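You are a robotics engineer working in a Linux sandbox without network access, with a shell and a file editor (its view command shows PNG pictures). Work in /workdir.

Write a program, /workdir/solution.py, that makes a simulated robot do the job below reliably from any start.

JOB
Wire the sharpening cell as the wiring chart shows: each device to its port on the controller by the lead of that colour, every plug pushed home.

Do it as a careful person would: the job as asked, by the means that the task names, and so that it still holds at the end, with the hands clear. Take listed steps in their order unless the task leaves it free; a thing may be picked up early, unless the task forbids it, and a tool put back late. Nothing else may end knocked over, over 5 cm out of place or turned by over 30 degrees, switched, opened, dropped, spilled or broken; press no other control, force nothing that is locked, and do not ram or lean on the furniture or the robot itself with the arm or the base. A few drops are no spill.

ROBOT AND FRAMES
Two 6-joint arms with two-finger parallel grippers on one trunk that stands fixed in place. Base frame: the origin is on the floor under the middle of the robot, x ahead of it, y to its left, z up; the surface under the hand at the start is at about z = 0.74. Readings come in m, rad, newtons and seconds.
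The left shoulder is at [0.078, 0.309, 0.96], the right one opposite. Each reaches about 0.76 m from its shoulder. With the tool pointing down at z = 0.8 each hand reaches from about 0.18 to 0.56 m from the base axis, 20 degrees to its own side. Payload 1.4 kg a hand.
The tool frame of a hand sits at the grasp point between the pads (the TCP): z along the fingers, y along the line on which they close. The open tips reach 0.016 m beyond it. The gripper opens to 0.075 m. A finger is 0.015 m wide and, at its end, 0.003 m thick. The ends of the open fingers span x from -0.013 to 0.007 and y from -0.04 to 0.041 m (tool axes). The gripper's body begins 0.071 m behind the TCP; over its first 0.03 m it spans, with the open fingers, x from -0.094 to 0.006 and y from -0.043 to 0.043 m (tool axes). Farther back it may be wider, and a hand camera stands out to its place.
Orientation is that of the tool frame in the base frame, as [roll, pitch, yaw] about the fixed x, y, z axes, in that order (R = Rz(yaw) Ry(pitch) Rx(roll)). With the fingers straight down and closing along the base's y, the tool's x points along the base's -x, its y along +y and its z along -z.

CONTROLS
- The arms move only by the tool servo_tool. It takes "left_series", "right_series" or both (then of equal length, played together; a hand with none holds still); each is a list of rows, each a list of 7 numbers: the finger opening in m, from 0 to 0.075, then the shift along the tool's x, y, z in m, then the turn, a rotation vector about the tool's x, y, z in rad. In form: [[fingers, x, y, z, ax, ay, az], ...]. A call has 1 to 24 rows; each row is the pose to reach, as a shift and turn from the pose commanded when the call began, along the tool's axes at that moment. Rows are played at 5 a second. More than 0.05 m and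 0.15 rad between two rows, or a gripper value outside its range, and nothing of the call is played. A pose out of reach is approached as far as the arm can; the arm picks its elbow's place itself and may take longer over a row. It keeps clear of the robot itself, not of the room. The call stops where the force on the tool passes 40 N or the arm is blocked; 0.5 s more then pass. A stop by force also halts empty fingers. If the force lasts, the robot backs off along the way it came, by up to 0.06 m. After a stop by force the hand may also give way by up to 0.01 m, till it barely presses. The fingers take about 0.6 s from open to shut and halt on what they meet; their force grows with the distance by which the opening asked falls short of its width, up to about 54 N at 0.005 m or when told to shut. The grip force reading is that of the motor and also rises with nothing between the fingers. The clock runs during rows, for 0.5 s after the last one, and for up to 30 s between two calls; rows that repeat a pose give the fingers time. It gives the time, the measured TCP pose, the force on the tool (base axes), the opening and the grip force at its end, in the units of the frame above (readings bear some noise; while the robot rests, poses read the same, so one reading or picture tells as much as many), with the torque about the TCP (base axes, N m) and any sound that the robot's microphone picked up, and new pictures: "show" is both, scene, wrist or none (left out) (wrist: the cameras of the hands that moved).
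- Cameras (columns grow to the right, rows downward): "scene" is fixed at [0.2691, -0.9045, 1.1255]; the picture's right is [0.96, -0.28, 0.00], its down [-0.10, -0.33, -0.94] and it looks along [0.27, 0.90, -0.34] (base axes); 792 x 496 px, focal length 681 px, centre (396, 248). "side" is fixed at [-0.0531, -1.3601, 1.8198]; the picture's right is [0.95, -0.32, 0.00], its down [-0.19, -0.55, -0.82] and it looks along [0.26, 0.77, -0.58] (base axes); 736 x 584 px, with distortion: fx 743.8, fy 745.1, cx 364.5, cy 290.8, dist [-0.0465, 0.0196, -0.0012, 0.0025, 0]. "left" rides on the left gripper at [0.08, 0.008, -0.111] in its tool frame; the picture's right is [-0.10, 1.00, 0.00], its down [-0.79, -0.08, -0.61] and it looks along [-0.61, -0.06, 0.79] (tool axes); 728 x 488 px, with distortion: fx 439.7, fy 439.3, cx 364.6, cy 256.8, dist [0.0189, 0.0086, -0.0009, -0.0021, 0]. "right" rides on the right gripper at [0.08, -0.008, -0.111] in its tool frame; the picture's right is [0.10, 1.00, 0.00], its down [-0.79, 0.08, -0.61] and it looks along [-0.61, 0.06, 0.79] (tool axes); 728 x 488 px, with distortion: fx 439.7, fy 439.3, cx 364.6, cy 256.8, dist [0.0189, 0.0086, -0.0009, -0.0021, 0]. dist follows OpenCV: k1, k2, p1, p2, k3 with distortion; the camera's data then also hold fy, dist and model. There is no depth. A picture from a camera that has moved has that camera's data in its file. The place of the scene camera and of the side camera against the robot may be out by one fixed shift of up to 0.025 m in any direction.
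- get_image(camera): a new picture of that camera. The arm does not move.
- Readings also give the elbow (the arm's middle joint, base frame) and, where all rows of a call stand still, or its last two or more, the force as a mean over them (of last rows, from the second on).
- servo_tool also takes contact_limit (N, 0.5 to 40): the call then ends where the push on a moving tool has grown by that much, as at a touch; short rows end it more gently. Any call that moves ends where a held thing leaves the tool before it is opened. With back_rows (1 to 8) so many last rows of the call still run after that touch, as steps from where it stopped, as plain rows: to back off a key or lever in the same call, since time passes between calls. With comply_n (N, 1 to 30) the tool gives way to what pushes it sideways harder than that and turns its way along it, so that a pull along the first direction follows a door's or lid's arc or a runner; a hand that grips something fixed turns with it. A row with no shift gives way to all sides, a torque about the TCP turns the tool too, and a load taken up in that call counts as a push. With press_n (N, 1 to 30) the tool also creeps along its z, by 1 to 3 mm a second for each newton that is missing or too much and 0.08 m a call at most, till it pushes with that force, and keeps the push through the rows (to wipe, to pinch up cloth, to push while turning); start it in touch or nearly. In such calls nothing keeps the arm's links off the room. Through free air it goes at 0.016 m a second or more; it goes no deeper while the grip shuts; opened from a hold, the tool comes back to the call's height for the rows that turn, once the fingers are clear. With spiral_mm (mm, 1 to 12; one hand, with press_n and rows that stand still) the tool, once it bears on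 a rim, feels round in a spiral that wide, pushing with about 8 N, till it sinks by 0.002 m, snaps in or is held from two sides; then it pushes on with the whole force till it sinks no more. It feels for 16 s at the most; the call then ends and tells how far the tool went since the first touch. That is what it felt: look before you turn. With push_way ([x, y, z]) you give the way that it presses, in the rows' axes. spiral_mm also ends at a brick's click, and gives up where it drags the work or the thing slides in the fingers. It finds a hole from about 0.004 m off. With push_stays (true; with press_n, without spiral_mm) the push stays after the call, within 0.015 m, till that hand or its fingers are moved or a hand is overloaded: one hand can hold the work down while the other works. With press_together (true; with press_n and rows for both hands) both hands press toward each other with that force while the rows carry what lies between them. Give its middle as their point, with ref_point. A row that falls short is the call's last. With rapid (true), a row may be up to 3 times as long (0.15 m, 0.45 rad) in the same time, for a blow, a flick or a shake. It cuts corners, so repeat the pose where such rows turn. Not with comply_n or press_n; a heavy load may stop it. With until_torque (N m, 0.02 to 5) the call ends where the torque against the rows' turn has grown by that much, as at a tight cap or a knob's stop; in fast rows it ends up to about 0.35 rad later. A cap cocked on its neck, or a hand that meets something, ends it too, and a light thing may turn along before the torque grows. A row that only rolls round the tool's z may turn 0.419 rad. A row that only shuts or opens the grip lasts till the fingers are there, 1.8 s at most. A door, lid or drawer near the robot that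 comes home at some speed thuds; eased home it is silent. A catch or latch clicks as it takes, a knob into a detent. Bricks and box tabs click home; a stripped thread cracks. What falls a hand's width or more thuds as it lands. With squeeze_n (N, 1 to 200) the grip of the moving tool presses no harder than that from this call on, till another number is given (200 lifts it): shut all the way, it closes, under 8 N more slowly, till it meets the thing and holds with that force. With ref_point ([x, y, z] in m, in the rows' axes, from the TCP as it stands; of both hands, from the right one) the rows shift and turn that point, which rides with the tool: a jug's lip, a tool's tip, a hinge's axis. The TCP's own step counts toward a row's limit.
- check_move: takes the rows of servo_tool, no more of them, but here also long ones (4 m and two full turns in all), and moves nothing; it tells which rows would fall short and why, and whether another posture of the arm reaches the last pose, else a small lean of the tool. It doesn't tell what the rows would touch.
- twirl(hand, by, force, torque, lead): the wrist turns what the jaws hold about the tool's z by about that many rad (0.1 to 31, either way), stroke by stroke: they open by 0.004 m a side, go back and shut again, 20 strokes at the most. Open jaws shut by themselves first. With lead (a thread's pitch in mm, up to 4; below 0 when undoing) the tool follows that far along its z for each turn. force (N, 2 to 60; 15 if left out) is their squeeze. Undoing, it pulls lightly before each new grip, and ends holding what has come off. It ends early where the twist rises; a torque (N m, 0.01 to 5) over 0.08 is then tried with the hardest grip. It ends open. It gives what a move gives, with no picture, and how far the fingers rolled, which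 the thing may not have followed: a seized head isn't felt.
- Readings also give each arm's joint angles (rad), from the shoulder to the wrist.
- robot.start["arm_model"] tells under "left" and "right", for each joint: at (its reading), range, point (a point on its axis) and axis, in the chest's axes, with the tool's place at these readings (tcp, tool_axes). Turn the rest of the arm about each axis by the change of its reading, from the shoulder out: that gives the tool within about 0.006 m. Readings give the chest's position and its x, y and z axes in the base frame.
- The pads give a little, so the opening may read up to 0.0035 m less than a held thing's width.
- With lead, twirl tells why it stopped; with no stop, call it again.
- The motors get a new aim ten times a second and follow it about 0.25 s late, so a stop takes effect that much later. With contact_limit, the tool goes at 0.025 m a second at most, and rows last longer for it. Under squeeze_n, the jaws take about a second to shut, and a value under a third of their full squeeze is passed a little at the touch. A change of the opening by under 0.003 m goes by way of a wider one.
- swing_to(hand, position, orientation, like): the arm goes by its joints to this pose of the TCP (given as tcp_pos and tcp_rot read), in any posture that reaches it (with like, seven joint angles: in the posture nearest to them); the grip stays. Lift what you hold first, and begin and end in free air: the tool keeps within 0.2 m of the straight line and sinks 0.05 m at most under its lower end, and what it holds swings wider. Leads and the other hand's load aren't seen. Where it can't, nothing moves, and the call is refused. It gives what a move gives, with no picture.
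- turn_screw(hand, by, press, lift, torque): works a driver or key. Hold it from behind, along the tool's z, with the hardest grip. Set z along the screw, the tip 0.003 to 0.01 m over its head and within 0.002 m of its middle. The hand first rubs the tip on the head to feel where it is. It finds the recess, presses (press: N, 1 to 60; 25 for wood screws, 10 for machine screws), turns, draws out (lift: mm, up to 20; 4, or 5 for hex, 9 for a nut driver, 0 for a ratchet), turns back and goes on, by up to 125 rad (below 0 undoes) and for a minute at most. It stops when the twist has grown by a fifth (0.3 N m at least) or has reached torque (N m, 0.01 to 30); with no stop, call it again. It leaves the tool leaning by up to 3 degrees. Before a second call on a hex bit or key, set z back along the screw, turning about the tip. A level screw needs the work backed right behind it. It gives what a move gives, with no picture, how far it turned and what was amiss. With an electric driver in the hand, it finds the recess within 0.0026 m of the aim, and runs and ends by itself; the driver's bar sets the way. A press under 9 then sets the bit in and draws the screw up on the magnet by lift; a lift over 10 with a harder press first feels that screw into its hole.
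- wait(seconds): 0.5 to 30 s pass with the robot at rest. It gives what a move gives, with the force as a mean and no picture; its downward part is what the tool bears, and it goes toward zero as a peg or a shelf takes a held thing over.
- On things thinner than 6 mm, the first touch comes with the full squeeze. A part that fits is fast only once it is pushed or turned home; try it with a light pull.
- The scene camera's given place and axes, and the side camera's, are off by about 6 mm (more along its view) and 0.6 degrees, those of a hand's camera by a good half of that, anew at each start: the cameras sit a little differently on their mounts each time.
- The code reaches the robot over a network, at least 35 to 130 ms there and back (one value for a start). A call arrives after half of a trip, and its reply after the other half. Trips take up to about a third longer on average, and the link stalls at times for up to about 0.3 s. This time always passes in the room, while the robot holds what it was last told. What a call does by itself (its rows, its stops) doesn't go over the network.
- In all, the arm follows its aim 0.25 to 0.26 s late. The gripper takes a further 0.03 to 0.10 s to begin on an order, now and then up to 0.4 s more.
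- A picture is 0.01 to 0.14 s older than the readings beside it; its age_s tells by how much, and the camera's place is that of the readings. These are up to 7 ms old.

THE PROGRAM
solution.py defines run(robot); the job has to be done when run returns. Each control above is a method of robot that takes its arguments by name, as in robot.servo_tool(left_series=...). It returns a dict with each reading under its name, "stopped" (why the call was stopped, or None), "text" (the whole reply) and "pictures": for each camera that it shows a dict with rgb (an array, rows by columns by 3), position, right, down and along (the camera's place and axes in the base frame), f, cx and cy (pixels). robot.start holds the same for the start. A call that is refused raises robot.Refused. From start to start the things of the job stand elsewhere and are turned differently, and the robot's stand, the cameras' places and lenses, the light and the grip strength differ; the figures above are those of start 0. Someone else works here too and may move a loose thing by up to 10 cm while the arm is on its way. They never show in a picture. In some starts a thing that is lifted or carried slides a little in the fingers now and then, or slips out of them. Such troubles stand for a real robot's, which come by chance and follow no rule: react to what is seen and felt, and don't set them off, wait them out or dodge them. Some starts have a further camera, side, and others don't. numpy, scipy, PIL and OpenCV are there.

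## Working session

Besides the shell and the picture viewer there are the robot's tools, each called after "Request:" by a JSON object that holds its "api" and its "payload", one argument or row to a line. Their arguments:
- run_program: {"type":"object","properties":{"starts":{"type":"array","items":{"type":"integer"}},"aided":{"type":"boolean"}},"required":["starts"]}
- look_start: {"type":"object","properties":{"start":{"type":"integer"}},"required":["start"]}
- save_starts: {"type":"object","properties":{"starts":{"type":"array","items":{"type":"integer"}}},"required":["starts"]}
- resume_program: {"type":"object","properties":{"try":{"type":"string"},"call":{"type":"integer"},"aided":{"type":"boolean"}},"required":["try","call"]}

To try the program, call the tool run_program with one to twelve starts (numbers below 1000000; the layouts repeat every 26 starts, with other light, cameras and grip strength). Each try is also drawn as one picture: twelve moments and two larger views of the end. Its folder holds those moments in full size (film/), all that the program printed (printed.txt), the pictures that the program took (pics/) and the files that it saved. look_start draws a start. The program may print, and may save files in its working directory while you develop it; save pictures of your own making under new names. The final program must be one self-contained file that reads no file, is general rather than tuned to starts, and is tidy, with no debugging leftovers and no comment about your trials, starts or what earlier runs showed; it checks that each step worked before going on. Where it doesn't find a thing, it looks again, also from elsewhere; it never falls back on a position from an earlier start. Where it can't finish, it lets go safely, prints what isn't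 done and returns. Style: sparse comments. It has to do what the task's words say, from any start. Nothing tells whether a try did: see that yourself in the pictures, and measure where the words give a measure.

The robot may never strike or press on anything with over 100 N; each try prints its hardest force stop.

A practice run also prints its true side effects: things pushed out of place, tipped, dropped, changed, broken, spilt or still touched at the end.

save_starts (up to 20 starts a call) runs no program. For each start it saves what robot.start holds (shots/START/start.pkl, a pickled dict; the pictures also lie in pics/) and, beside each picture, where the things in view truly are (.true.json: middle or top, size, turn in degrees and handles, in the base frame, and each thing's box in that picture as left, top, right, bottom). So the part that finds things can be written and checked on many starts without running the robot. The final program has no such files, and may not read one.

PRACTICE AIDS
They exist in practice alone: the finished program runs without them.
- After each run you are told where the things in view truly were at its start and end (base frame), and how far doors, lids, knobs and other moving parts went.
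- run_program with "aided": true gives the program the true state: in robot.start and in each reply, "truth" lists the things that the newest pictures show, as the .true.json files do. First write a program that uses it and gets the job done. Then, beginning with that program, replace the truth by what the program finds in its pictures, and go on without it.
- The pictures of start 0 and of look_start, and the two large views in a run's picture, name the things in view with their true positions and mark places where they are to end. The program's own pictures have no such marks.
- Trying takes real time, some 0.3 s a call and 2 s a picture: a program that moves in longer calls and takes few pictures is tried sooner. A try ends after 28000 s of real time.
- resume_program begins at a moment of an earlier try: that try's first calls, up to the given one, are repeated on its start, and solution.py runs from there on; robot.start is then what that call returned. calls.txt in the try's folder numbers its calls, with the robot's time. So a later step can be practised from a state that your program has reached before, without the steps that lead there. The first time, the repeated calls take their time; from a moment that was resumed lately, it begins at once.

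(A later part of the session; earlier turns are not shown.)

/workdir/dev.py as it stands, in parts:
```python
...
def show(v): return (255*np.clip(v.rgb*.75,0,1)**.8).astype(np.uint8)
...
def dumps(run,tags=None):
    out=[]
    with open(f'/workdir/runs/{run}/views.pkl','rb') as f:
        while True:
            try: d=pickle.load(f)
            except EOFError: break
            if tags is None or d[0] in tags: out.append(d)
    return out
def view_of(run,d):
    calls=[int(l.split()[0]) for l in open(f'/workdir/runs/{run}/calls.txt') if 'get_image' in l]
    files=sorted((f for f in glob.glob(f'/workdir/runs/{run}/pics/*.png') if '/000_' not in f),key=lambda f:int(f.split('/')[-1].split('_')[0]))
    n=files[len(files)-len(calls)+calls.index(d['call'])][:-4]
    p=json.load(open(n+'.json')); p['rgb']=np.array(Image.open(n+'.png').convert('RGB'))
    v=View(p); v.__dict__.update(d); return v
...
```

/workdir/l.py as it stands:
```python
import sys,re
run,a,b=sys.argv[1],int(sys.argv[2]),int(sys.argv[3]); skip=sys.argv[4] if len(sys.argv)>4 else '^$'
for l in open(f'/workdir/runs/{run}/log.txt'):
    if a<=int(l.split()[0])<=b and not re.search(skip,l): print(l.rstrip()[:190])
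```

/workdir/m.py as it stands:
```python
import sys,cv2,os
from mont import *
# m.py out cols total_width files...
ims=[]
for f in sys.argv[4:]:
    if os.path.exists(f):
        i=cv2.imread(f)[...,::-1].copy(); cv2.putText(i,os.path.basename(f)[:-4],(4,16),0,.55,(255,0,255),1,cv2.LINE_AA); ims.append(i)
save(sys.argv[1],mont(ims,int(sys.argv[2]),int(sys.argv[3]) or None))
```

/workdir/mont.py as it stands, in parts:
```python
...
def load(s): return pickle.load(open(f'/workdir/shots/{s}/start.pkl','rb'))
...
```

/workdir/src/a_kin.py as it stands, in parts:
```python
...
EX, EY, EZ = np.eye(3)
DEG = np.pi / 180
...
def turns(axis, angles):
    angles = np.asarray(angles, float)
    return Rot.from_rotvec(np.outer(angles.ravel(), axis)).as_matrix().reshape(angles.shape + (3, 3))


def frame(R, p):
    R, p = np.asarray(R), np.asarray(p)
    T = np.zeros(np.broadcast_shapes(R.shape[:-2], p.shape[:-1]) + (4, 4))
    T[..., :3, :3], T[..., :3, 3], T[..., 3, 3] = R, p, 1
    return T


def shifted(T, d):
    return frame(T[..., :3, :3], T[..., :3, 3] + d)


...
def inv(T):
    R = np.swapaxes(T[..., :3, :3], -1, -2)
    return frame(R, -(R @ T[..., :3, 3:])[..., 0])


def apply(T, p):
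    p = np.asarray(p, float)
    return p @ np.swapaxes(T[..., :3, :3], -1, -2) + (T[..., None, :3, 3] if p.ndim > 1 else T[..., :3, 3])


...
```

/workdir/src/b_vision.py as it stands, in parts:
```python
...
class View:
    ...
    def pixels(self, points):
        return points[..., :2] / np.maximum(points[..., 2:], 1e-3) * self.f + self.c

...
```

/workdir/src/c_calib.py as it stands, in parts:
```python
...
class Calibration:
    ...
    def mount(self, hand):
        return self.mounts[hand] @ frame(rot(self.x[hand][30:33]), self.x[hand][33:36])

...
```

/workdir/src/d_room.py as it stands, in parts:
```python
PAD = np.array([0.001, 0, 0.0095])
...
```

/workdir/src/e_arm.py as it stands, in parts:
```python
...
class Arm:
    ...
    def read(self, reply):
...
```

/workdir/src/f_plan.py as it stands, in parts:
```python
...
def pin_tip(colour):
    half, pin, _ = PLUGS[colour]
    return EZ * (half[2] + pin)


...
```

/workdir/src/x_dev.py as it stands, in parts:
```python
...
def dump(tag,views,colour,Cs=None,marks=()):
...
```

```bash
cd /workdir && python3 l.py 041_start84 630 740 "option|overlain|fit|again|climb|aim|meet|squeeze|shut|touch|label" | cut -c1-250 | head -60
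```

```text
 631 in hand left [phi 30.5 psi 90 s -4.5 off -2.0 y 0.6] -> [phi 30.5 psi 90 s -5.2 off -2.3 y -0.1] 0.70 0.012 TRUE (-1.4 -0.9 2.4) tilt 3 yaw -30.0
 631 hole True 12 (1.3 -0.2)
 643 lower -0.4,-0.2,3.8 1.7,0.9,3.5 -0.7,-0.9,2.7 0.1,-0.2,1.6 -0.1,-0.4,1.6 1.2,-1.1,1.6 1.6,-2.0,1.5 1.9,-2.2,1.3 2.2,-2.5,1.6 2.3,-2.4,1.5 2.3,-2.4,1.5 load (0.000 0.000 0.000 0.000 0.00
 644 in hand: slid? 0.60 [phi 30.5 psi 90 s -5.3 off -2.2 y -0.2]
 644 in hand left [phi 30.5 psi 90 s -5.2 off -2.3 y -0.1] -> [phi 8.2 psi 90 s -6.9 off -4.4 y -0.2] 0.75 0.012 TRUE (-2.3 -2.8 -0.6) tilt 2 yaw -31.0
 644 hole True 14 (-4.5 -1.3)
 659 lower -0.6,0.0,3.9 -1.1,0.9,0.9 -0.0,-0.2,-1.0 -0.1,-0.5,-1.7 0.2,-0.8,-1.8 0.6,-1.1,-3.4 0.7,-1.2,-3.4 0.7,-1.2,-3.5 0.7,-1.2,-3.5 0.7,-1.2,-3.5 0.7,-1.2,-3.5 0.8,-1.2,-3.5 0.7,-1.2,-3
 659 landed (0.7 -1.2 0.0) away (0.840 -0.542 -0.000)
 667 push 4:-4.1 8:-5.0 11:-5.8 14:-6.7 17:-7.5 20:-9.1 relaxed -2.55 False TRUE (-2.4 -3.6 0.8) tilt 24 yaw -29.0
 686 lower -0.4,0.0,5.0 2.0,-2.4,4.2 1.0,-1.3,2.0 0.4,-0.9,1.0 0.4,-0.8,0.9 0.4,-0.7,0.8 -1.2,1.0,-3.0 -1.2,0.9,-3.2 -1.2,0.9,-3.2 -1.2,0.9,-3.5 -1.3,0.8,-3.5 -1.2,0.9,-3.5 -1.2,0.9,-3.5 -1.
 686 landed (-2.1 2.1 0.0) away (0.840 -0.542 -0.000)
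 694 push 4:-4.1 8:-5.0 11:-5.7 14:-6.3 17:-7.2 20:-9.1 relaxed -3.67 False TRUE (-2.7 -2.9 -0.3) tilt 25 yaw -30.0
 705 lower -0.5,0.3,4.4 0.9,-0.9,3.3 2.0,-2.4,2.4 0.1,-0.5,0.9 -0.1,-0.1,-0.4 -1.3,1.0,-2.6 0.1,-0.1,-3.7 0.0,-0.1,-3.8 0.0,-0.1,-3.9 0.0,-0.1,-3.9 load (0.000 0.000 -0.577 0.000 0.000 0.000
 705 landed (0.745 -0.092 0.000) away (0.840 -0.542 -0.000)
 713 push 4:-4.1 8:-5.1 11:-6.0 14:-6.5 17:-7.8 20:-9.1 relaxed -3.72 False TRUE (-1.9 -3.1 -0.4) tilt 23 yaw -30.0
 727 lower -0.3,-0.4,5.0 -0.3,-0.1,4.4 0.7,-1.0,3.6 1.2,-1.3,3.5 2.7,-2.9,3.4 1.3,-1.5,-0.3 1.3,-1.5,-0.4 1.2,-1.3,-0.8 0.1,-0.6,-3.5 0.1,-0.6,-3.6 0.1,-0.4,-3.7 -0.1,-0.2,-3.8 load (0.000 0
 727 landed (-1.1 -0.1 0.0) away (0.840 -0.542 -0.000)
 735 push 4:-4.1 8:-5.1 11:-5.6 14:-6.7 17:-7.6 20:-9.1 relaxed -3.83 False TRUE (-2.4 -3.3 -0.5) tilt 24 yaw -29.0
 735 ATTEMPT failed the green plug did not go into 2
 737 in hand: slid? 0.49 [phi 8.3 psi 90 s -6.1 off -4.2 y -0.6]
 737 in hand left [phi 8.2 psi 90 s -6.9 off -4.4 y -0.2] -> [phi 10.6 psi 90 s -1.7 off -7.5 y -0.2] 0.72 0.012 TRUE (-4.6 -2.1 5.4) tilt 24 yaw -29.0
 737 insert green 2 left 7.64 q2 1.35
```

```bash
cd /workdir && cat src/b_vision.py
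```

```text
TABLE, TOP = 0.74, 0.77
HUES = {'red': (0, 20), 'yellow': (46, 20), 'green': (132, 38), 'blue': (220, 28)}
# Half sizes of the body (thickness, width, length), and the pin's length and half width.
PLUGS = {'red': ((0.0065, 0.0065, 0.0135), 0.009, 0.00275), 'yellow': ((0.0065, 0.0065, 0.0135), 0.014, 0.00175),
         'green': ((0.0065, 0.0065, 0.0135), 0.014, 0.00175), 'blue': ((0.005, 0.0085, 0.013), 0.01, 0.006)}
BEVEL = 0.0018
# Distances behind the body, and the radius of the cable's boot there.
BOOT = [(0.002, 0.0039), (0.004, 0.0036), (0.006, 0.0033), (0.008, 0.003)]
FINGERTIPS = np.array([[0.006, -0.039, 0.0152], [0.006, 0.039, 0.0152]])
THIN, FAT = 0.5, 0.6
CORNERS = np.array([[i, j, k] for i in (-1, 1) for j in (-1, 1) for k in (-1, 1)], float)


def disc(size):
    size = int(size) | 1
    return cv2.getStructuringElement(cv2.MORPH_ELLIPSE, (size, size))


def thinner(mask, width):
    """A mask without its parts that are at least so wide."""
    wide = (cv2.distanceTransform(mask, cv2.DIST_L2, 5) > width / 2).astype(np.uint8)
    return (mask > cv2.dilate(wide, disc(2.6 * width))).astype(np.uint8)


def sample(image, uv):
    return map_coordinates(image, np.moveaxis(uv, -1, 0)[::-1], np.float32, order=1, mode='nearest')


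def blocked(points, eye, blocks, margin):
    """Which points have one of the blocks, widened by a margin, between them and the eye."""
    ray = eye - points + 1e-9
    hit = np.zeros(points.shape[:-1], bool)
    for x0, x1, y0, y1, top in blocks:
        a, b = (np.array([x0, y0, 0]) - margin - points) / ray, (np.array([x1, y1, top]) + margin - points) / ray
        hit |= np.maximum(np.minimum(a, b).max(-1), 0) < np.minimum(np.maximum(a, b).min(-1), 1)
    return hit


def segment_distance(p, a, b):
    s = np.clip((p - a) @ (b - a) / ((b - a) @ (b - a) + 1e-12), 0, 1)
    return np.linalg.norm(p - a - s[:, None] * (b - a), axis=1)


class View:
    """An undistorted, white-balanced picture; T is the camera's pose."""

    def __init__(self, picture):
        self.f = np.array([picture['f'], picture.get('fy', picture['f'])], float)
        self.c = np.array([picture['cx'], picture['cy']], float)
        self.T = frame(squared(np.c_[picture['right'], picture['down'], picture['along']]), picture['position'])
        rgb = np.ascontiguousarray(picture['rgb'])
        self.size = np.array(rgb.shape[1::-1])
        if picture.get('dist') is not None:
            K = np.array([[self.f[0], 0, self.c[0]], [0, self.f[1], self.c[1]], [0, 0, 1]])
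            maps = cv2.initUndistortRectifyMap(K, np.array(picture['dist'], float), None, K,
                                               rgb.shape[1::-1], cv2.CV_32FC1)
            rgb = cv2.remap(rgb, *maps, cv2.INTER_CUBIC, borderMode=cv2.BORDER_REPLICATE)
        rgb = cv2.GaussianBlur(rgb.astype(np.float32), (0, 0), 0.6) + 2
        few = rgb[::4, ::4].reshape(-1, 3)
        light = few[few.sum(1) >= np.percentile(few.sum(1), 60)]
        warm = light[:, 0] / light[:, 2]
        self.rgb = rgb / np.median(light[warm >= np.percentile(warm, 40)], axis=0).astype(np.float32)
        self.grey = self.rgb.mean(2)
        self.hue, self.sat, self.val = cv2.split(cv2.cvtColor(self.rgb, cv2.COLOR_RGB2HSV))
        chroma = self.sat * self.val
        self.vivid = (self.sat > 0.48) & (chroma > 0.09)
        # Highlights are paler, and count where a vivid rim borders on them.
        self.vivid |= (self.sat > 0.28) & (chroma > 0.22) & (cv2.dilate(self.vivid.astype(np.uint8), disc(41)) > 0)
        self.masks = {}
        self.hands, self.blocks = np.zeros((0, 4)), np.zeros((0, 5))

    def pixels(self, points):
        return points[..., :2] / np.maximum(points[..., 2:], 1e-3) * self.f + self.c

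    def project(self, points):
        return self.pixels(apply(inv(self.T), points))

    def inside(self, uv, border=0):
        return np.all((uv >= border) & (uv <= self.size - 1 - border), axis=-1)

    def rays(self, uv):
        uv = np.asarray(uv, float)
        return np.concatenate([(uv - self.c) / self.f, np.ones(uv.shape[:-1] + (1,))], -1) @ self.T[:3, :3].T

    def on_level(self, uv, z):
        rays = self.rays(uv)
        return self.T[:3, 3] + rays * (z - self.T[2, 3]) / np.minimum(rays[..., 2:], -1e-3)

    def scale(self, point):
        return self.f[0] / max(apply(inv(self.T), point)[2], 0.02)

    def covered(self, points):
        """Which points, given in the camera's frame, the hands or the boxes may cover."""
        distance = np.linalg.norm(points, axis=1, keepdims=True)
        along = points / distance @ self.hands[:, :3].T
        beside = (self.hands[:, :3] ** 2).sum(1) - along ** 2
        radius = self.hands[:, 3]
        return (((beside < radius ** 2) & (along > radius) & (along < distance + 0.5 * radius)).any(1)
                | blocked(apply(self.T, points), self.T[:3, 3], self.blocks, 0.001))

    def tint(self, colour):
        """How much of each pixel has that colour, from 0 to 1."""
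        if colour not in self.masks:
            hue, span = HUES[colour]
            chroma = self.sat * self.val * (np.abs((self.hue - hue + 180) % 360 - 180) < span)
            near = cv2.dilate(chroma * self.vivid, disc(5))
            self.masks[colour] = np.where(near > 0, np.minimum(chroma / (near + 1e-6), 1), 0).astype(np.float32)
        return self.masks[colour]

    def foreign(self, colour):
        """The pixels on or beside things of the other colours."""
        if ('not', colour) not in self.masks:
            others = self.vivid & (self.tint(colour) < 0.1)
            self.masks['not', colour] = cv2.dilate(others.astype(np.float32), disc(5))
        return self.masks['not', colour]

    def marks(self):
        """Dark marks on the level of the box tops: pixel, place, length, width, fullness and direction."""
        ground = cv2.morphologyEx(self.grey, cv2.MORPH_CLOSE, np.ones((29, 29), np.uint8))
        dark = 1 - self.grey / ground
        mask = (dark > 0.33) & (dark > 0.55 * cv2.dilate(dark, disc(7))) & (ground > 0.25)
        count, labels, stats, _ = cv2.connectedComponentsWithStats(mask.astype(np.uint8))
        found = []
        for i in range(1, count):
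            x, y, w, h, area = stats[i]
            if not 5 <= area <= 1500 or not self.inside(np.array([[x, y], [x + w, y + h]]), 2).all():
                continue
            v, u = np.nonzero(labels[y:y + h, x:x + w] == i)
            u, v = u + x, v + y
            if self.sat[v, u].mean() > 0.55 and self.val[v, u].mean() > 0.2:
                continue
            places = self.on_level(np.c_[u, v], TOP)[:, :2]
            weight = np.abs(self.rays(np.c_[u, v])[:, 2]) ** -3
            middle = np.average(places, axis=0, weights=weight * dark[v, u])
            spread, axes = np.linalg.eigh(np.cov(places.T))
            width, length = np.sqrt(12 * np.maximum(spread, 1e-9))
            patch = weight.sum() * (self.T[2, 3] - TOP) ** 2 / self.f.prod()
            found.append([*self.project([*middle, TOP]), *middle, length, width, patch / (length * width),
                          abs(axes[0, 1])])
        return np.array(found).reshape(-1, 8)


def outline_field(view, colour, centre, reach):
    """Signed distance (px, positive outside) to the colour's outline around a pixel."""
    lo = np.clip(np.floor(centre - reach), 0, view.size - 8).astype(int)
    hi = np.clip(np.ceil(centre + reach), lo + 8, view.size).astype(int)
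    zoom = 3
    tint = cv2.resize(view.tint(colour)[lo[1]:hi[1], lo[0]:hi[0]], None, fx=zoom, fy=zoom,
                      interpolation=cv2.INTER_LINEAR)
    mask = (tint > 0.5).astype(np.uint8)
    outside = np.minimum(cv2.distanceTransform(1 - mask, cv2.DIST_L2, 5), 500)
    within = np.minimum(cv2.distanceTransform(mask, cv2.DIST_L2, 5), 500)
    field = cv2.GaussianBlur(np.where(mask, 0.5 - within, outside - 0.5).astype(np.float32) / zoom, (0, 0), 1.5)
    return lambda uv: sample(field, (uv - lo + 0.5) * zoom - 0.5)


def plug_outline(view, colour, C):
    """The silhouette of a plug at C in the camera: points in the plug, outward normals, and radii round the points."""
    half, pin, pin_half = PLUGS[colour]
    corners = CORNERS * (np.array(half) - BEVEL)
    uv = view.pixels(apply(C, corners))
    hull = cv2.convexHull(uv.astype(np.float32), returnPoints=False).ravel()
    scale = view.f[0] / max(C[2, 3], 0.02)
    sides = np.roll(uv[hull], -1, axis=0) - uv[hull]
    angles = np.arctan2(-sides[:, 0], sides[:, 1])
    rows = []
    for a, b, side, angle, before in zip(hull, np.roll(hull, -1), sides, angles, np.roll(angles, 1)):
        count, bend = int(np.ceil(norm(side) / scale / 0.0013)), (angle - before) % (2 * np.pi)
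        rows += [[*corners[a] + (corners[b] - corners[a]) * (k + 0.5) / count, angle, BEVEL] for k in range(count)]
        rows += [[*corners[a], before + bend * share, 0.95 * BEVEL] for share in (0.2, 0.5, 0.8) if 0.6 < bend < 3]
    body = len(rows)
    ends = view.pixels(apply(C, np.outer([-half[2] - 0.012, -half[2], half[2], half[2] + pin], EZ)))
    along = np.arctan2(*(ends[2] - ends[1])[::-1])
    rows = np.array(rows + [[0, 0, -half[2] - behind, along + way * np.pi / 2, radius]
                            for behind, radius in BOOT for way in (-1, 1)])
    points, normals, radii = rows[:, :3], np.c_[np.cos(rows[:, 3]), np.sin(rows[:, 3])], rows[:, 4]
    at = view.pixels(apply(C, points)) + normals * (radii * scale)[:, None]
    keep = segment_distance(at, ends[0], ends[1]) > 0.0042 * scale
    keep[body:] = ((at[body:, None] - uv[hull]) * np.c_[np.cos(angles), np.sin(angles)]).sum(2).max(1) > 0.003 * scale
    if C[:3, 2] @ (C[:3, 3] + C[:3, 2] * half[2]) < 0:
        keep &= segment_distance(at, ends[2], ends[3]) > (pin_half + 0.0006) * scale
    return points[keep], normals[keep], radii[keep]


def hull_mask(view, points):
    """A mask of what lies between some points, given in the camera's frame."""
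    outline = cv2.convexHull(np.round(view.pixels(points)).astype(np.int32))
    return cv2.fillConvexPoly(np.zeros(view.sat.shape, np.uint8), outline, 1)


def silhouette(view, colour, C, margin):
    """A mask of the body of a plug at C in the camera, widened by a margin."""
    return hull_mask(view, apply(C, CORNERS * (np.array(PLUGS[colour][0]) + margin)))


def aligned(view, colour, P, reach):
    """Shifts a plug's pose across the line of sight to where the picture has the most of its outline."""
    C = inv(view.T) @ P
    points, normals, radii = plug_outline(view, colour, C)
    scale = view.scale(P[:3, 3])
    steps = np.arange(-reach, reach, 0.0007)
    shifts = np.stack(np.meshgrid(steps, steps), -1).reshape(-1, 1, 2)
    uv = view.pixels(apply(C, points)) + (normals * radii[:, None] + shifts) * scale
    inner, outer = (sample(view.tint(colour), uv + normals * out * scale) for out in (-0.001, 0.001))
    best = ((inner - outer).mean(1) - 0.04 * np.linalg.norm(shifts[:, 0], axis=1) / reach).argmax()
    return shifted(P, view.T[:3, :2] @ shifts[best, 0])


def lacking(view, colour, C):
    """The share of the rim of a plug at C in the camera at which a picture plainly shows something else."""
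    points, normals, radii = plug_outline(view, colour, C)
    P = apply(C, points)
    uv = view.pixels(P) + normals * ((radii - 0.0015) * view.f[0] / P[:, 2])[:, None]
    plain = view.inside(uv) & ~view.covered(P) & (sample(view.val, uv) > 0.3) & (sample(view.foreign(colour), uv) < 0.5)
    return ((plain & (sample(view.tint(colour), uv) < 0.3)).sum() + 0.5) / (plain.sum() + 0.5)


def fit_plug(views, colour, T0, sigma, cameras=None, loose=0.004):
    """Fits the plug's pose (z toward the pin, y across its width) to its outlines.

    sigma is the allowed spread of shift and turn along the axes of the frame that T0 is given in;
    the cameras after the first may be out of place by loose, and each outline may be a little fat or thin.
    Returns the pose, the share of the outline that agrees, and the share that is seen to disagree.
    """
    cameras = [inv(c) for c in (cameras or [v.T for v in views])]
    fields = []
    for view, cam in zip(views, cameras):
        p = apply(cam, T0[:3, 3])
        fields.append(outline_field(view, colour, view.pixels(p), 0.045 * view.f[0] / max(p[2], 0.05)))
    sigma = np.r_[sigma, [1e-6] * 3, FAT, ([loose] * 3 + [FAT]) * (len(views) - 1)]
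    x = np.zeros(len(sigma))
    agree = disagree = 0.0
    for slack in (0.004, 0.004, 0.003, 0.003, 0.002, 0.002, 0.001, 0.001, 0.0006, 0.0006, 0.0005, 0.0005):
        T = frame(rot(x[3:6]) @ T0[:3, :3], T0[:3, 3] + x[:3])
        H, g, good, bad = np.diag(sigma ** -2.0), x / sigma ** 2, [], []
        for k, (view, cam, field) in enumerate(zip(views, cameras, fields)):
            at = np.r_[:6, 6 + 4 * k:10 + 4 * k]
            C = cam @ shifted(T, x[at[6:9]])
            points, normals, radii = plug_outline(view, colour, C)
            if len(points) < 4:
                return T, 0.0, 1.0
            P = apply(C, points)
            scale = view.f[0] / np.maximum(P[:, 2], 0.02)
            uv = view.pixels(P) + normals * (radii * scale + x[at[9]] - THIN)[:, None]
            r = field(uv)
            slope = np.c_[field(uv + [1, 0]) - field(uv - [1, 0]), field(uv + [0, 1]) - field(uv - [0, 1])] / 2
            facing = (slope * normals).sum(1)
            screened = (sample(view.val, uv - normals) < 0.3) | (sample(view.foreign(colour), uv - normals) > 0.5)
            hidden = (~view.inside(uv, 1) | (r > 1.0) & screened
                      | (r > -1.0) & view.covered(P + np.insert(normals, 2, 0, axis=1) * radii[:, None]))
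            weight = ~hidden * (facing > 0.3) / (1 + (r / np.maximum(slack * scale, 0.8)) ** 2)
            dP = np.c_[normals, -(normals * P[:, :2]).sum(1) / P[:, 2]] * scale[:, None] @ cam[:3, :3]
            J = np.c_[dP, np.cross(points @ T[:3, :3].T, dP), dP, np.ones(len(r))]
            H[np.ix_(at, at)] += J.T @ (J * weight[:, None])
            g[at] += J.T @ (weight * r)
            close = np.abs(r) < np.maximum(0.0007 * scale, 1.1)
            good.append(close & ~hidden)
            bad.append(~close & ~hidden)
            view.fitted = C
            view.fat, view.res = x[at[9]], (points, normals, r, weight)  #D
        if len(views) == 1 and slack > 0.001:
            # Stray edges would draw the plug along the line of sight.
            ray = unit(C[:3, 3]) @ cam[:3, :3]
            H[:3, :3] += 1e10 * np.outer(ray, ray)
        step = np.linalg.solve(H, -g)
        x += step / max(1.0, norm(step[:3]) / 0.008, norm(step[3:6]) / 0.3)
        agree, disagree = np.concatenate(good).mean(), np.concatenate(bad).mean()
    return frame(rot(x[3:6]) @ T0[:3, :3], T0[:3, 3] + x[:3]), float(agree), float(disagree)


def fingertips(grey, expected):
    """Pixels of the two open fingers' tips, or None where they do not stand out."""
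    found = []
    for uv in expected:
        x, y = np.round(uv).astype(int) - 40
        patch = cv2.resize(grey[y:y + 90, x:x + 80], None, fx=4, fy=4, interpolation=cv2.INTER_LINEAR)
        ground, finger = np.median(patch[:60]), np.percentile(patch[-60:], 8)
        if ground < 1.8 * finger:
            return None
        _, labels = cv2.connectedComponents((patch < (ground + finger) / 2).astype(np.uint8))
        v, u = np.nonzero(labels == labels[-20, np.argmin(patch[-20])])
        end = v < v.min() + 12
        if v.min() < 8 or np.ptp(u[end]) > 64:
            return None
        found.append([x + (u[end].mean() + 0.5) / 4 - 0.5, y + v.min() / 4 - 0.5])
    return np.array(found)
```

```bash
cd /workdir && ls runs/041_start84/d0{6,7}*hand* | tr '\n' ' '; grep -H "slid?" -A2 runs/041_start8[145]/log.txt runs/040_start54/log.txt | grep "in hand [lr]" | sed -E 's/runs.0//; s/.log.txt//; s/psi [-0-9]+ //g; s/ y [-0-9.]+\]/]/g' | cut -c1-170 | awk '{print}' | head -70; python3 m.py tmp/m.png 4 1400 runs/041_start84/d0631_hand.jpg runs/041_start84/d0644_hand.jpg runs/041_start84/d0737_hand.jpg runs/041_start84/d0644_socket.jpg
```

```text
runs/041_start84/d0611_hand.jpg runs/041_start84/d0613_hand.jpg runs/041_start84/d0628_hand.jpg runs/041_start84/d0631_hand.jpg runs/041_start84/d0644_hand.jpg runs/041_start84/d0737_hand.jpg runs/041_start84/d0742_hand.jpg runs/041_start84/d0752_hand.jpg 41_start81- 683 in hand right [phi 119.9 s 11.9 off 2.1] -> [phi 119.5 s 12.7 off 1.9] 0.21 0.0163 TRUE (-11.2 1.3 -2.2) tilt 90 yaw 113.0
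41_start81- 959 in hand left [phi 35.0 s -6.5 off -0.1] -> [phi 34.9 s -6.6 off -0.7] 0.50 0.0087 TRUE (-11.0 6.0 -2.7) tilt 80 yaw -104.0
41_start84- 249 in hand left [phi 117.9 s 12.4 off 0.4] -> [phi 118.8 s 8.5 off -2.0] 0.66 0.0159 TRUE (5.1 6.2 -0.3) tilt 74 yaw 175.0
41_start84- 644 in hand left [phi 30.5 s -5.2 off -2.3] -> [phi 8.2 s -6.9 off -4.4] 0.75 0.012 TRUE (-2.3 -2.8 -0.6) tilt 2 yaw -31.0
41_start84- 737 in hand left [phi 8.2 s -6.9 off -4.4] -> [phi 10.6 s -1.7 off -7.5] 0.72 0.012 TRUE (-4.6 -2.1 5.4) tilt 24 yaw -29.0
41_start84-1093 in hand left [phi 35.3 s -6.1 off -0.5] -> [phi 35.3 s -6.1 off -0.5] 0.50 0.0121 TRUE (-0.1 -2.2 1.9) tilt 3 yaw -121.0
41_start84-1101 in hand left [phi 35.3 s -6.1 off -0.5] -> [phi 24.3 s -8.6 off -5.9] 0.37 0.0121 TRUE (-2.9 0.1 -2.3) tilt 2 yaw -121.0
41_start84-1179 in hand left [phi 24.3 s -8.6 off -5.9] -> [phi 24.2 s -5.7 off -3.5] 0.78 0.0121 TRUE (-1.0 -2.9 2.0) tilt 13 yaw -120.0
41_start84-1504 in hand right [phi 35.4 s -8.8 off 6.2] -> [phi 35.3 s -10.3 off 9.9] 0.74 0.0121 TRUE (2.0 -1.6 -0.3) tilt 2 yaw -160.0
41_start85- 216 in hand right [phi 119.7 s 10.4 off 0.3] -> [phi 119.7 s 4.6 off -2.4] 0.74 0.0121 TRUE (-3.2 -10.7 2.4) tilt 92 yaw -36.0
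41_start85- 219 in hand right [phi 119.9 s 4.8 off -2.2] -> [phi 120.3 s 8.5 off -0.2] 0.57 0.0121 TRUE (-0.4 -7.1 -2.7) tilt 72 yaw -2.0
41_start85- 252 in hand left [phi 29.9 s -6.9 off 0.1] -> [phi 7.1 s -9.2 off -3.1] 0.68 0.012 TRUE (0.6 -1.8 -3.2) tilt 2 yaw -30.0
41_start85-1374 in hand left [phi 116.7 s 12.9 off 2.6] -> [phi 116.7 s 12.9 off 2.6] 0.50 0.0158 TRUE (1.4 1.2 0.1) tilt 75 yaw -152.0
40_start54-  56 in hand right [phi 130.3 s 11.8 off 0.4] -> [phi 125.5 s 18.8 off 4.8] 0.74 0.0118 TRUE (-3.5 1.2 -3.7) tilt 90 yaw -79.0
40_start54- 213 in hand right [phi 125.1 s 10.7 off 1.0] -> [phi 147.8 s 11.7 off 1.5] 0.48 0.0119 TRUE (-8.2 -0.9 -6.5) tilt 91 yaw -69.0
40_start54- 238 in hand left [phi 30.2 s -6.1 off -0.4] -> [phi 18.9 s -8.7 off -2.2] 0.84 0.0122 TRUE (-6.0 2.8 -0.9) tilt 74 yaw -27.0
40_start54- 723 in hand right [phi 29.9 s -5.6 off 0.3] -> [phi 29.9 s -5.6 off 0.3] 0.50 0.0124 TRUE (-2.6 0.2 0.4) tilt 86 yaw 39.0
40_start54- 732 in hand right [phi 29.9 s -5.8 off 0.1] -> [phi 52.6 s -5.1 off 1.1] 0.74 0.0124 TRUE (-8.7 0.5 2.1) tilt 1 yaw 179.0
40_start54- 836 in hand right [phi 52.6 s -5.1 off 1.1] -> [phi 52.6 s -5.1 off 1.1] 0.50 0.0123 TRUE (-8.4 -0.1 3.5) tilt 26 yaw 179.0
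40_start54-1362 in hand right [phi -90.8 s 10.8 off -0.4] -> [phi -92.9 s 14.7 off 5.3] 0.94 0.0158 TRUE (-4.6 -2.2 3.9) tilt 35 yaw -152.0
40_start54-1786 in hand right [phi -90.0 s 11.5 off 0.2] -> [phi -91.9 s 15.5 off 5.1] 0.94 0.0156 TRUE (-4.6 -1.0 4.4) tilt 32 yaw -153.0
```

View /workdir/tmp/m.png

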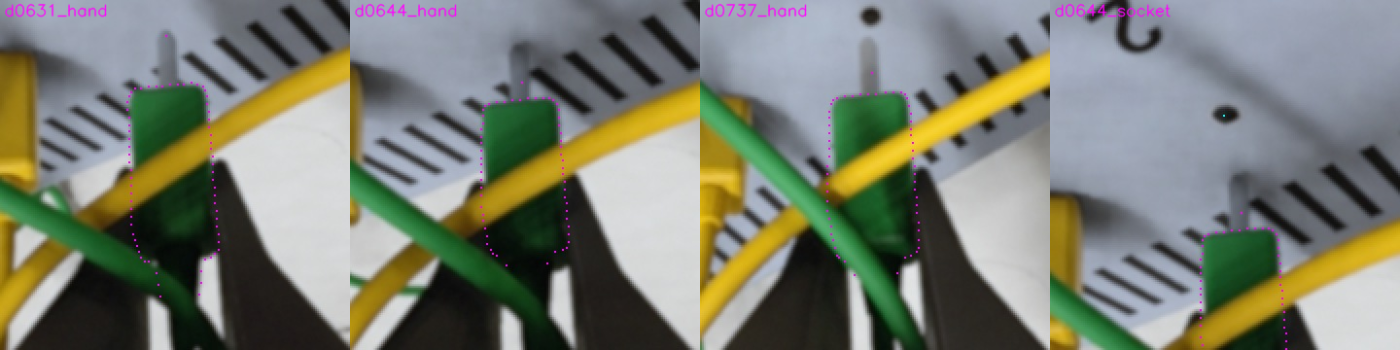

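```bash
cd /workdir && cat > tmp/f4.py <<'E'
from dev import *
import re,sys
rows=[]
for path in sorted(glob.glob('runs/03[3-9]_*/log.txt')+glob.glob('runs/04*/log.txt')):
    run=path.split('/')[1]
    L=open(path).read().split('\n')
    try: D={d[3][0]['call']:d for d in dumps(run,['hand'])}
    except Exception: continue
    for i,l in enumerate(L):
        m=re.match(r' *(\d+) in hand (\w+) \[phi (\S+) psi \S+ s (\S+) off (\S+).*-> \[phi (\S+) psi \S+ s (\S+) off (\S+).*\] (\S+) \S+ TRUE \((.*)\) tilt (\S+) yaw (\S+)',l)
        if not m or int(m[1]) not in D: continue
        d=D[int(m[1])]; v=d[3][0]
        P=v['T']@v['fitted']; dphi=float(m[6])-float(m[3])
        H=inv(v['tool'])@P
        # true tipping that explains the true tilt best
        ks=np.arange(-45,46)
        tilt=np.array([np.degrees(np.arccos(np.clip(-(v['tool'][:3,:3]@turns(EY,k*DEG)@H[:3,2])[2],-1,1))) for k in ks])
        rows.append(dict(run=run,call=int(m[1]),colour=d[1],phi0=float(m[3]),phi=float(m[6]),dphi=dphi,score=float(m[9]),err=[float(x) for x in m[10].split()],true=float(m[11]),est=tilt[45],
            old=tilt[int(np.clip(45-round(dphi),0,90))],slid='slid?' in L[i-1] or 'blurred' in L[i-1],ds=float(m[7])-float(m[4]),doff=float(m[8])-float(m[5])))
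pickle.dump(rows,open('tmp/hand_rows.pkl','wb'))
print(len(rows),sum(r['slid'] for r in rows))
for r in rows:
    if abs(r['dphi'])>7: print(r['run'],r['call'],r['colour'],'phi %.0f>%.0f sc %.2f'%(r['phi0'],r['phi'],r['score']),'tilt old %.0f new %.0f true %.0f'%(r['old'],r['est'],r['true']),'S' if r['slid'] else '', 'GOOD' if abs(r['est']-r['true'])<abs(r['old']-r['true'])-3 else 'BAD' if abs(r['est']-r['true'])>abs(r['old']-r['true'])+3 else '?')
E
PYTHONPATH=$PYTHONPATH:. python3 tmp/f4.py > tmp/f4.txt; head -1 tmp/f4.txt; grep -c . tmp/f4.txt; grep " S " tmp/f4.txt; grep -v " S " tmp/f4.txt | awk '{print $NF}' | sort | uniq -c
```

```text
3252 192
39
034_start16 546 blue phi 41>76 sc 0.65 tilt old 2 new 35 true 6 S BAD
034_start16 548 blue phi 76>99 sc 0.73 tilt old 36 new 58 true 8 S BAD
034_start17 54 blue phi 131>108 sc 0.75 tilt old 80 new 58 true 79 S BAD
034_start17 83 blue phi 108>132 sc 0.52 tilt old 91 new 99 true 97 S GOOD
034_start20 206 green phi 134>124 sc 0.80 tilt old 81 new 70 true 71 S GOOD
037_start33 203 green phi 115>103 sc 0.74 tilt old 74 new 62 true 74 S BAD
037_start35 590 green phi -90>-59 sc 0.69 tilt old 90 new 61 true 90 S BAD
037_start35 639 green phi 35>12 sc 0.66 tilt old 1 new 22 true 16 S GOOD
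037_start35 830 green phi -80>-52 sc 0.75 tilt old 91 new 63 true 90 S BAD
037_start35 848 green phi 40>17 sc 0.76 tilt old 73 new 79 true 78 S GOOD
039_start41 720 red phi 15>4 sc 0.82 tilt old 87 new 88 true 87 S ?
039_start43 856 yellow phi -43>-28 sc 0.13 tilt old 103 new 90 true 100 S BAD
039_start43 857 yellow phi -43>-28 sc 0.13 tilt old 103 new 90 true 100 S BAD
039_start45 435 green phi 120>137 sc 0.60 tilt old 90 new 107 true 91 S BAD
039_start45 438 green phi 137>118 sc 0.73 tilt old 85 new 65 true 69 S GOOD
039_start46 222 green phi 125>141 sc 0.59 tilt old 89 new 105 true 91 S BAD
039_start46 225 green phi 141>120 sc 0.73 tilt old 79 new 59 true 64 S GOOD
039_start46 233 green phi 120>132 sc 0.66 tilt old 79 new 89 true 83 S ?
039_start47 528 blue phi -74>-82 sc 0.82 tilt old 67 new 74 true 70 S ?
039_start61 55 green phi 125>141 sc 0.67 tilt old 91 new 107 true 91 S BAD
040_start48 898 blue phi -51>-44 sc 0.42 tilt old 3 new 5 true 2 S ?
040_start51 237 blue phi -104>-126 sc 0.75 tilt old 55 new 76 true 55 S BAD
040_start54 213 green phi 125>148 sc 0.48 tilt old 90 new 113 true 91 S BAD
040_start54 238 green phi 30>19 sc 0.84 tilt old 76 new 74 true 74 S ?
040_start54 732 green phi 30>53 sc 0.74 tilt old 0 new 23 true 1 S BAD
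040_start65 647 blue phi 44>79 sc 0.70 tilt old 3 new 34 true 43 S GOOD
040_start72 1359 red phi 20>12 sc 0.42 tilt old 4 new 6 true 9 S ?
040_start72 1853 blue phi 25>37 sc 0.68 tilt old 75 new 77 true 76 S ?
041_start79 702 blue phi 35>58 sc 0.67 tilt old 1 new 24 true 1 S BAD
041_start83 210 blue phi 110>122 sc 0.59 tilt old 89 new 102 true 107 S GOOD
041_start84 644 green phi 30>8 sc 0.75 tilt old 2 new 23 true 2 S BAD
041_start84 1101 green phi 35>24 sc 0.37 tilt old 2 new 11 true 2 S BAD
041_start85 252 green phi 30>7 sc 0.68 tilt old 0 new 23 true 2 S BAD
      1 192
      1 ?
      4 BAD
```

```bash
cd /workdir && cat > tmp/f5.py <<'E'
from dev import *
import re
rows=pickle.load(open('tmp/hand_rows.pkl','rb'))
sel=[r for r in rows if abs(r['dphi'])>7 and r['slid'] and r['score']>.3]
cases=[];ims=[]
for r in sel:
    D=[d for d in dumps(r['run'],['hand'])]
    i=[d[3][0]['call'] for d in D].index(r['call'])
    v=view_of(r['run'],D[i][3][0]); prev=D[i-1][3][0]
    new=v.fitted
    im=show(v)
    H=v.mount@new
    old=inv(v.mount)@frame(turns(EY,-r['dphi']*DEG),PAD)@shifted(H,-PAD)
    c=r['colour']
    u=v.pixels(apply(new,pin_tip(c)*.4))
    im=cv2.resize(cv2.getRectSubPix(im,(130,170),(float(u[0]),float(u[1]))),None,fx=1.5,fy=1.5,interpolation=cv2.INTER_CUBIC)
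    p=(v.pixels(apply(new,pin_tip(c)))-u+[65,85])*1.5
    cv2.circle(im,(int(p[0]),int(p[1])),2,(255,0,255),-1)
    tag='G' if abs(r['est']-r['true'])<abs(r['old']-r['true'])-3 else 'B' if abs(r['est']-r['true'])>abs(r['old']-r['true'])+3 else '?'
    cv2.putText(im,'%s %d>%d %s'%(r['run'][-2:],r['phi0'],r['phi'],tag),(2,14),0,.5,(255,0,255),1)
    ims.append(im)
while len(ims)%8: ims.append(ims[0]*0)
cv2.imwrite('tmp/m.png',np.vstack([np.hstack(ims[i:i+8]) for i in range(0,len(ims),8)])[...,::-1])
E
PYTHONPATH=$PYTHONPATH:. python3 tmp/f5.py
```

```text
Traceback (most recent call last):
  File "/workdir/tmp/f5.py", line 9, in <module>
    v=view_of(r['run'],D[i][3][0]); prev=D[i-1][3][0]
  File "/workdir/dev.py", line 26, in view_of
    n=files[len(files)-len(calls)+calls.index(d['call'])][:-4]
      ~~~~~^^^^^^^^^^^^^^^^^^^^^^^^^^^^^^^^^^^^^^^^^^^^^^
IndexError: list index out of range
```

View /workdir/tmp/m.png

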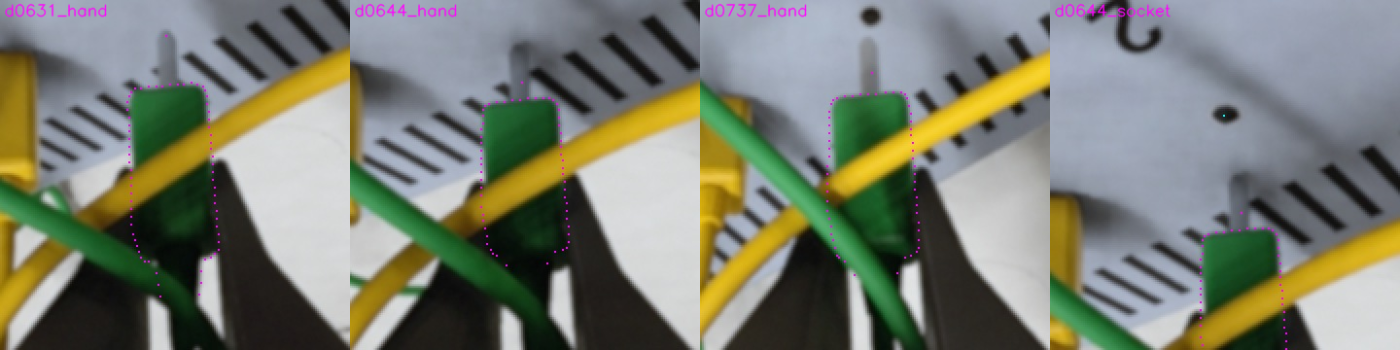

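```bash
cd /workdir && for r in 034_start16 037_start35 039_start45 040_start54 041_start84; do echo $r $(ls runs/$r/pics/*.png 2>/dev/null | wc -l) $(grep -c get_image runs/$r/calls.txt); done; df -h /workdir | tail -1; sed -i 's/    v=view_of(r\[.run.\],D\[i\]\[3\]\[0\]); prev=D\[i-1\]\[3\]\[0\]/    try: v=view_of(r["run"],D[i][3][0])\n    except Exception: continue/' tmp/f5.py && PYTHONPATH=$PYTHONPATH:. python3 tmp/f5.py
```

```text
034_start16 0 163
037_start35 151 147
039_start45 134 130
040_start54 243 239
041_start84 191 187
/dev/vda        252G   11G   71G  14% /
```

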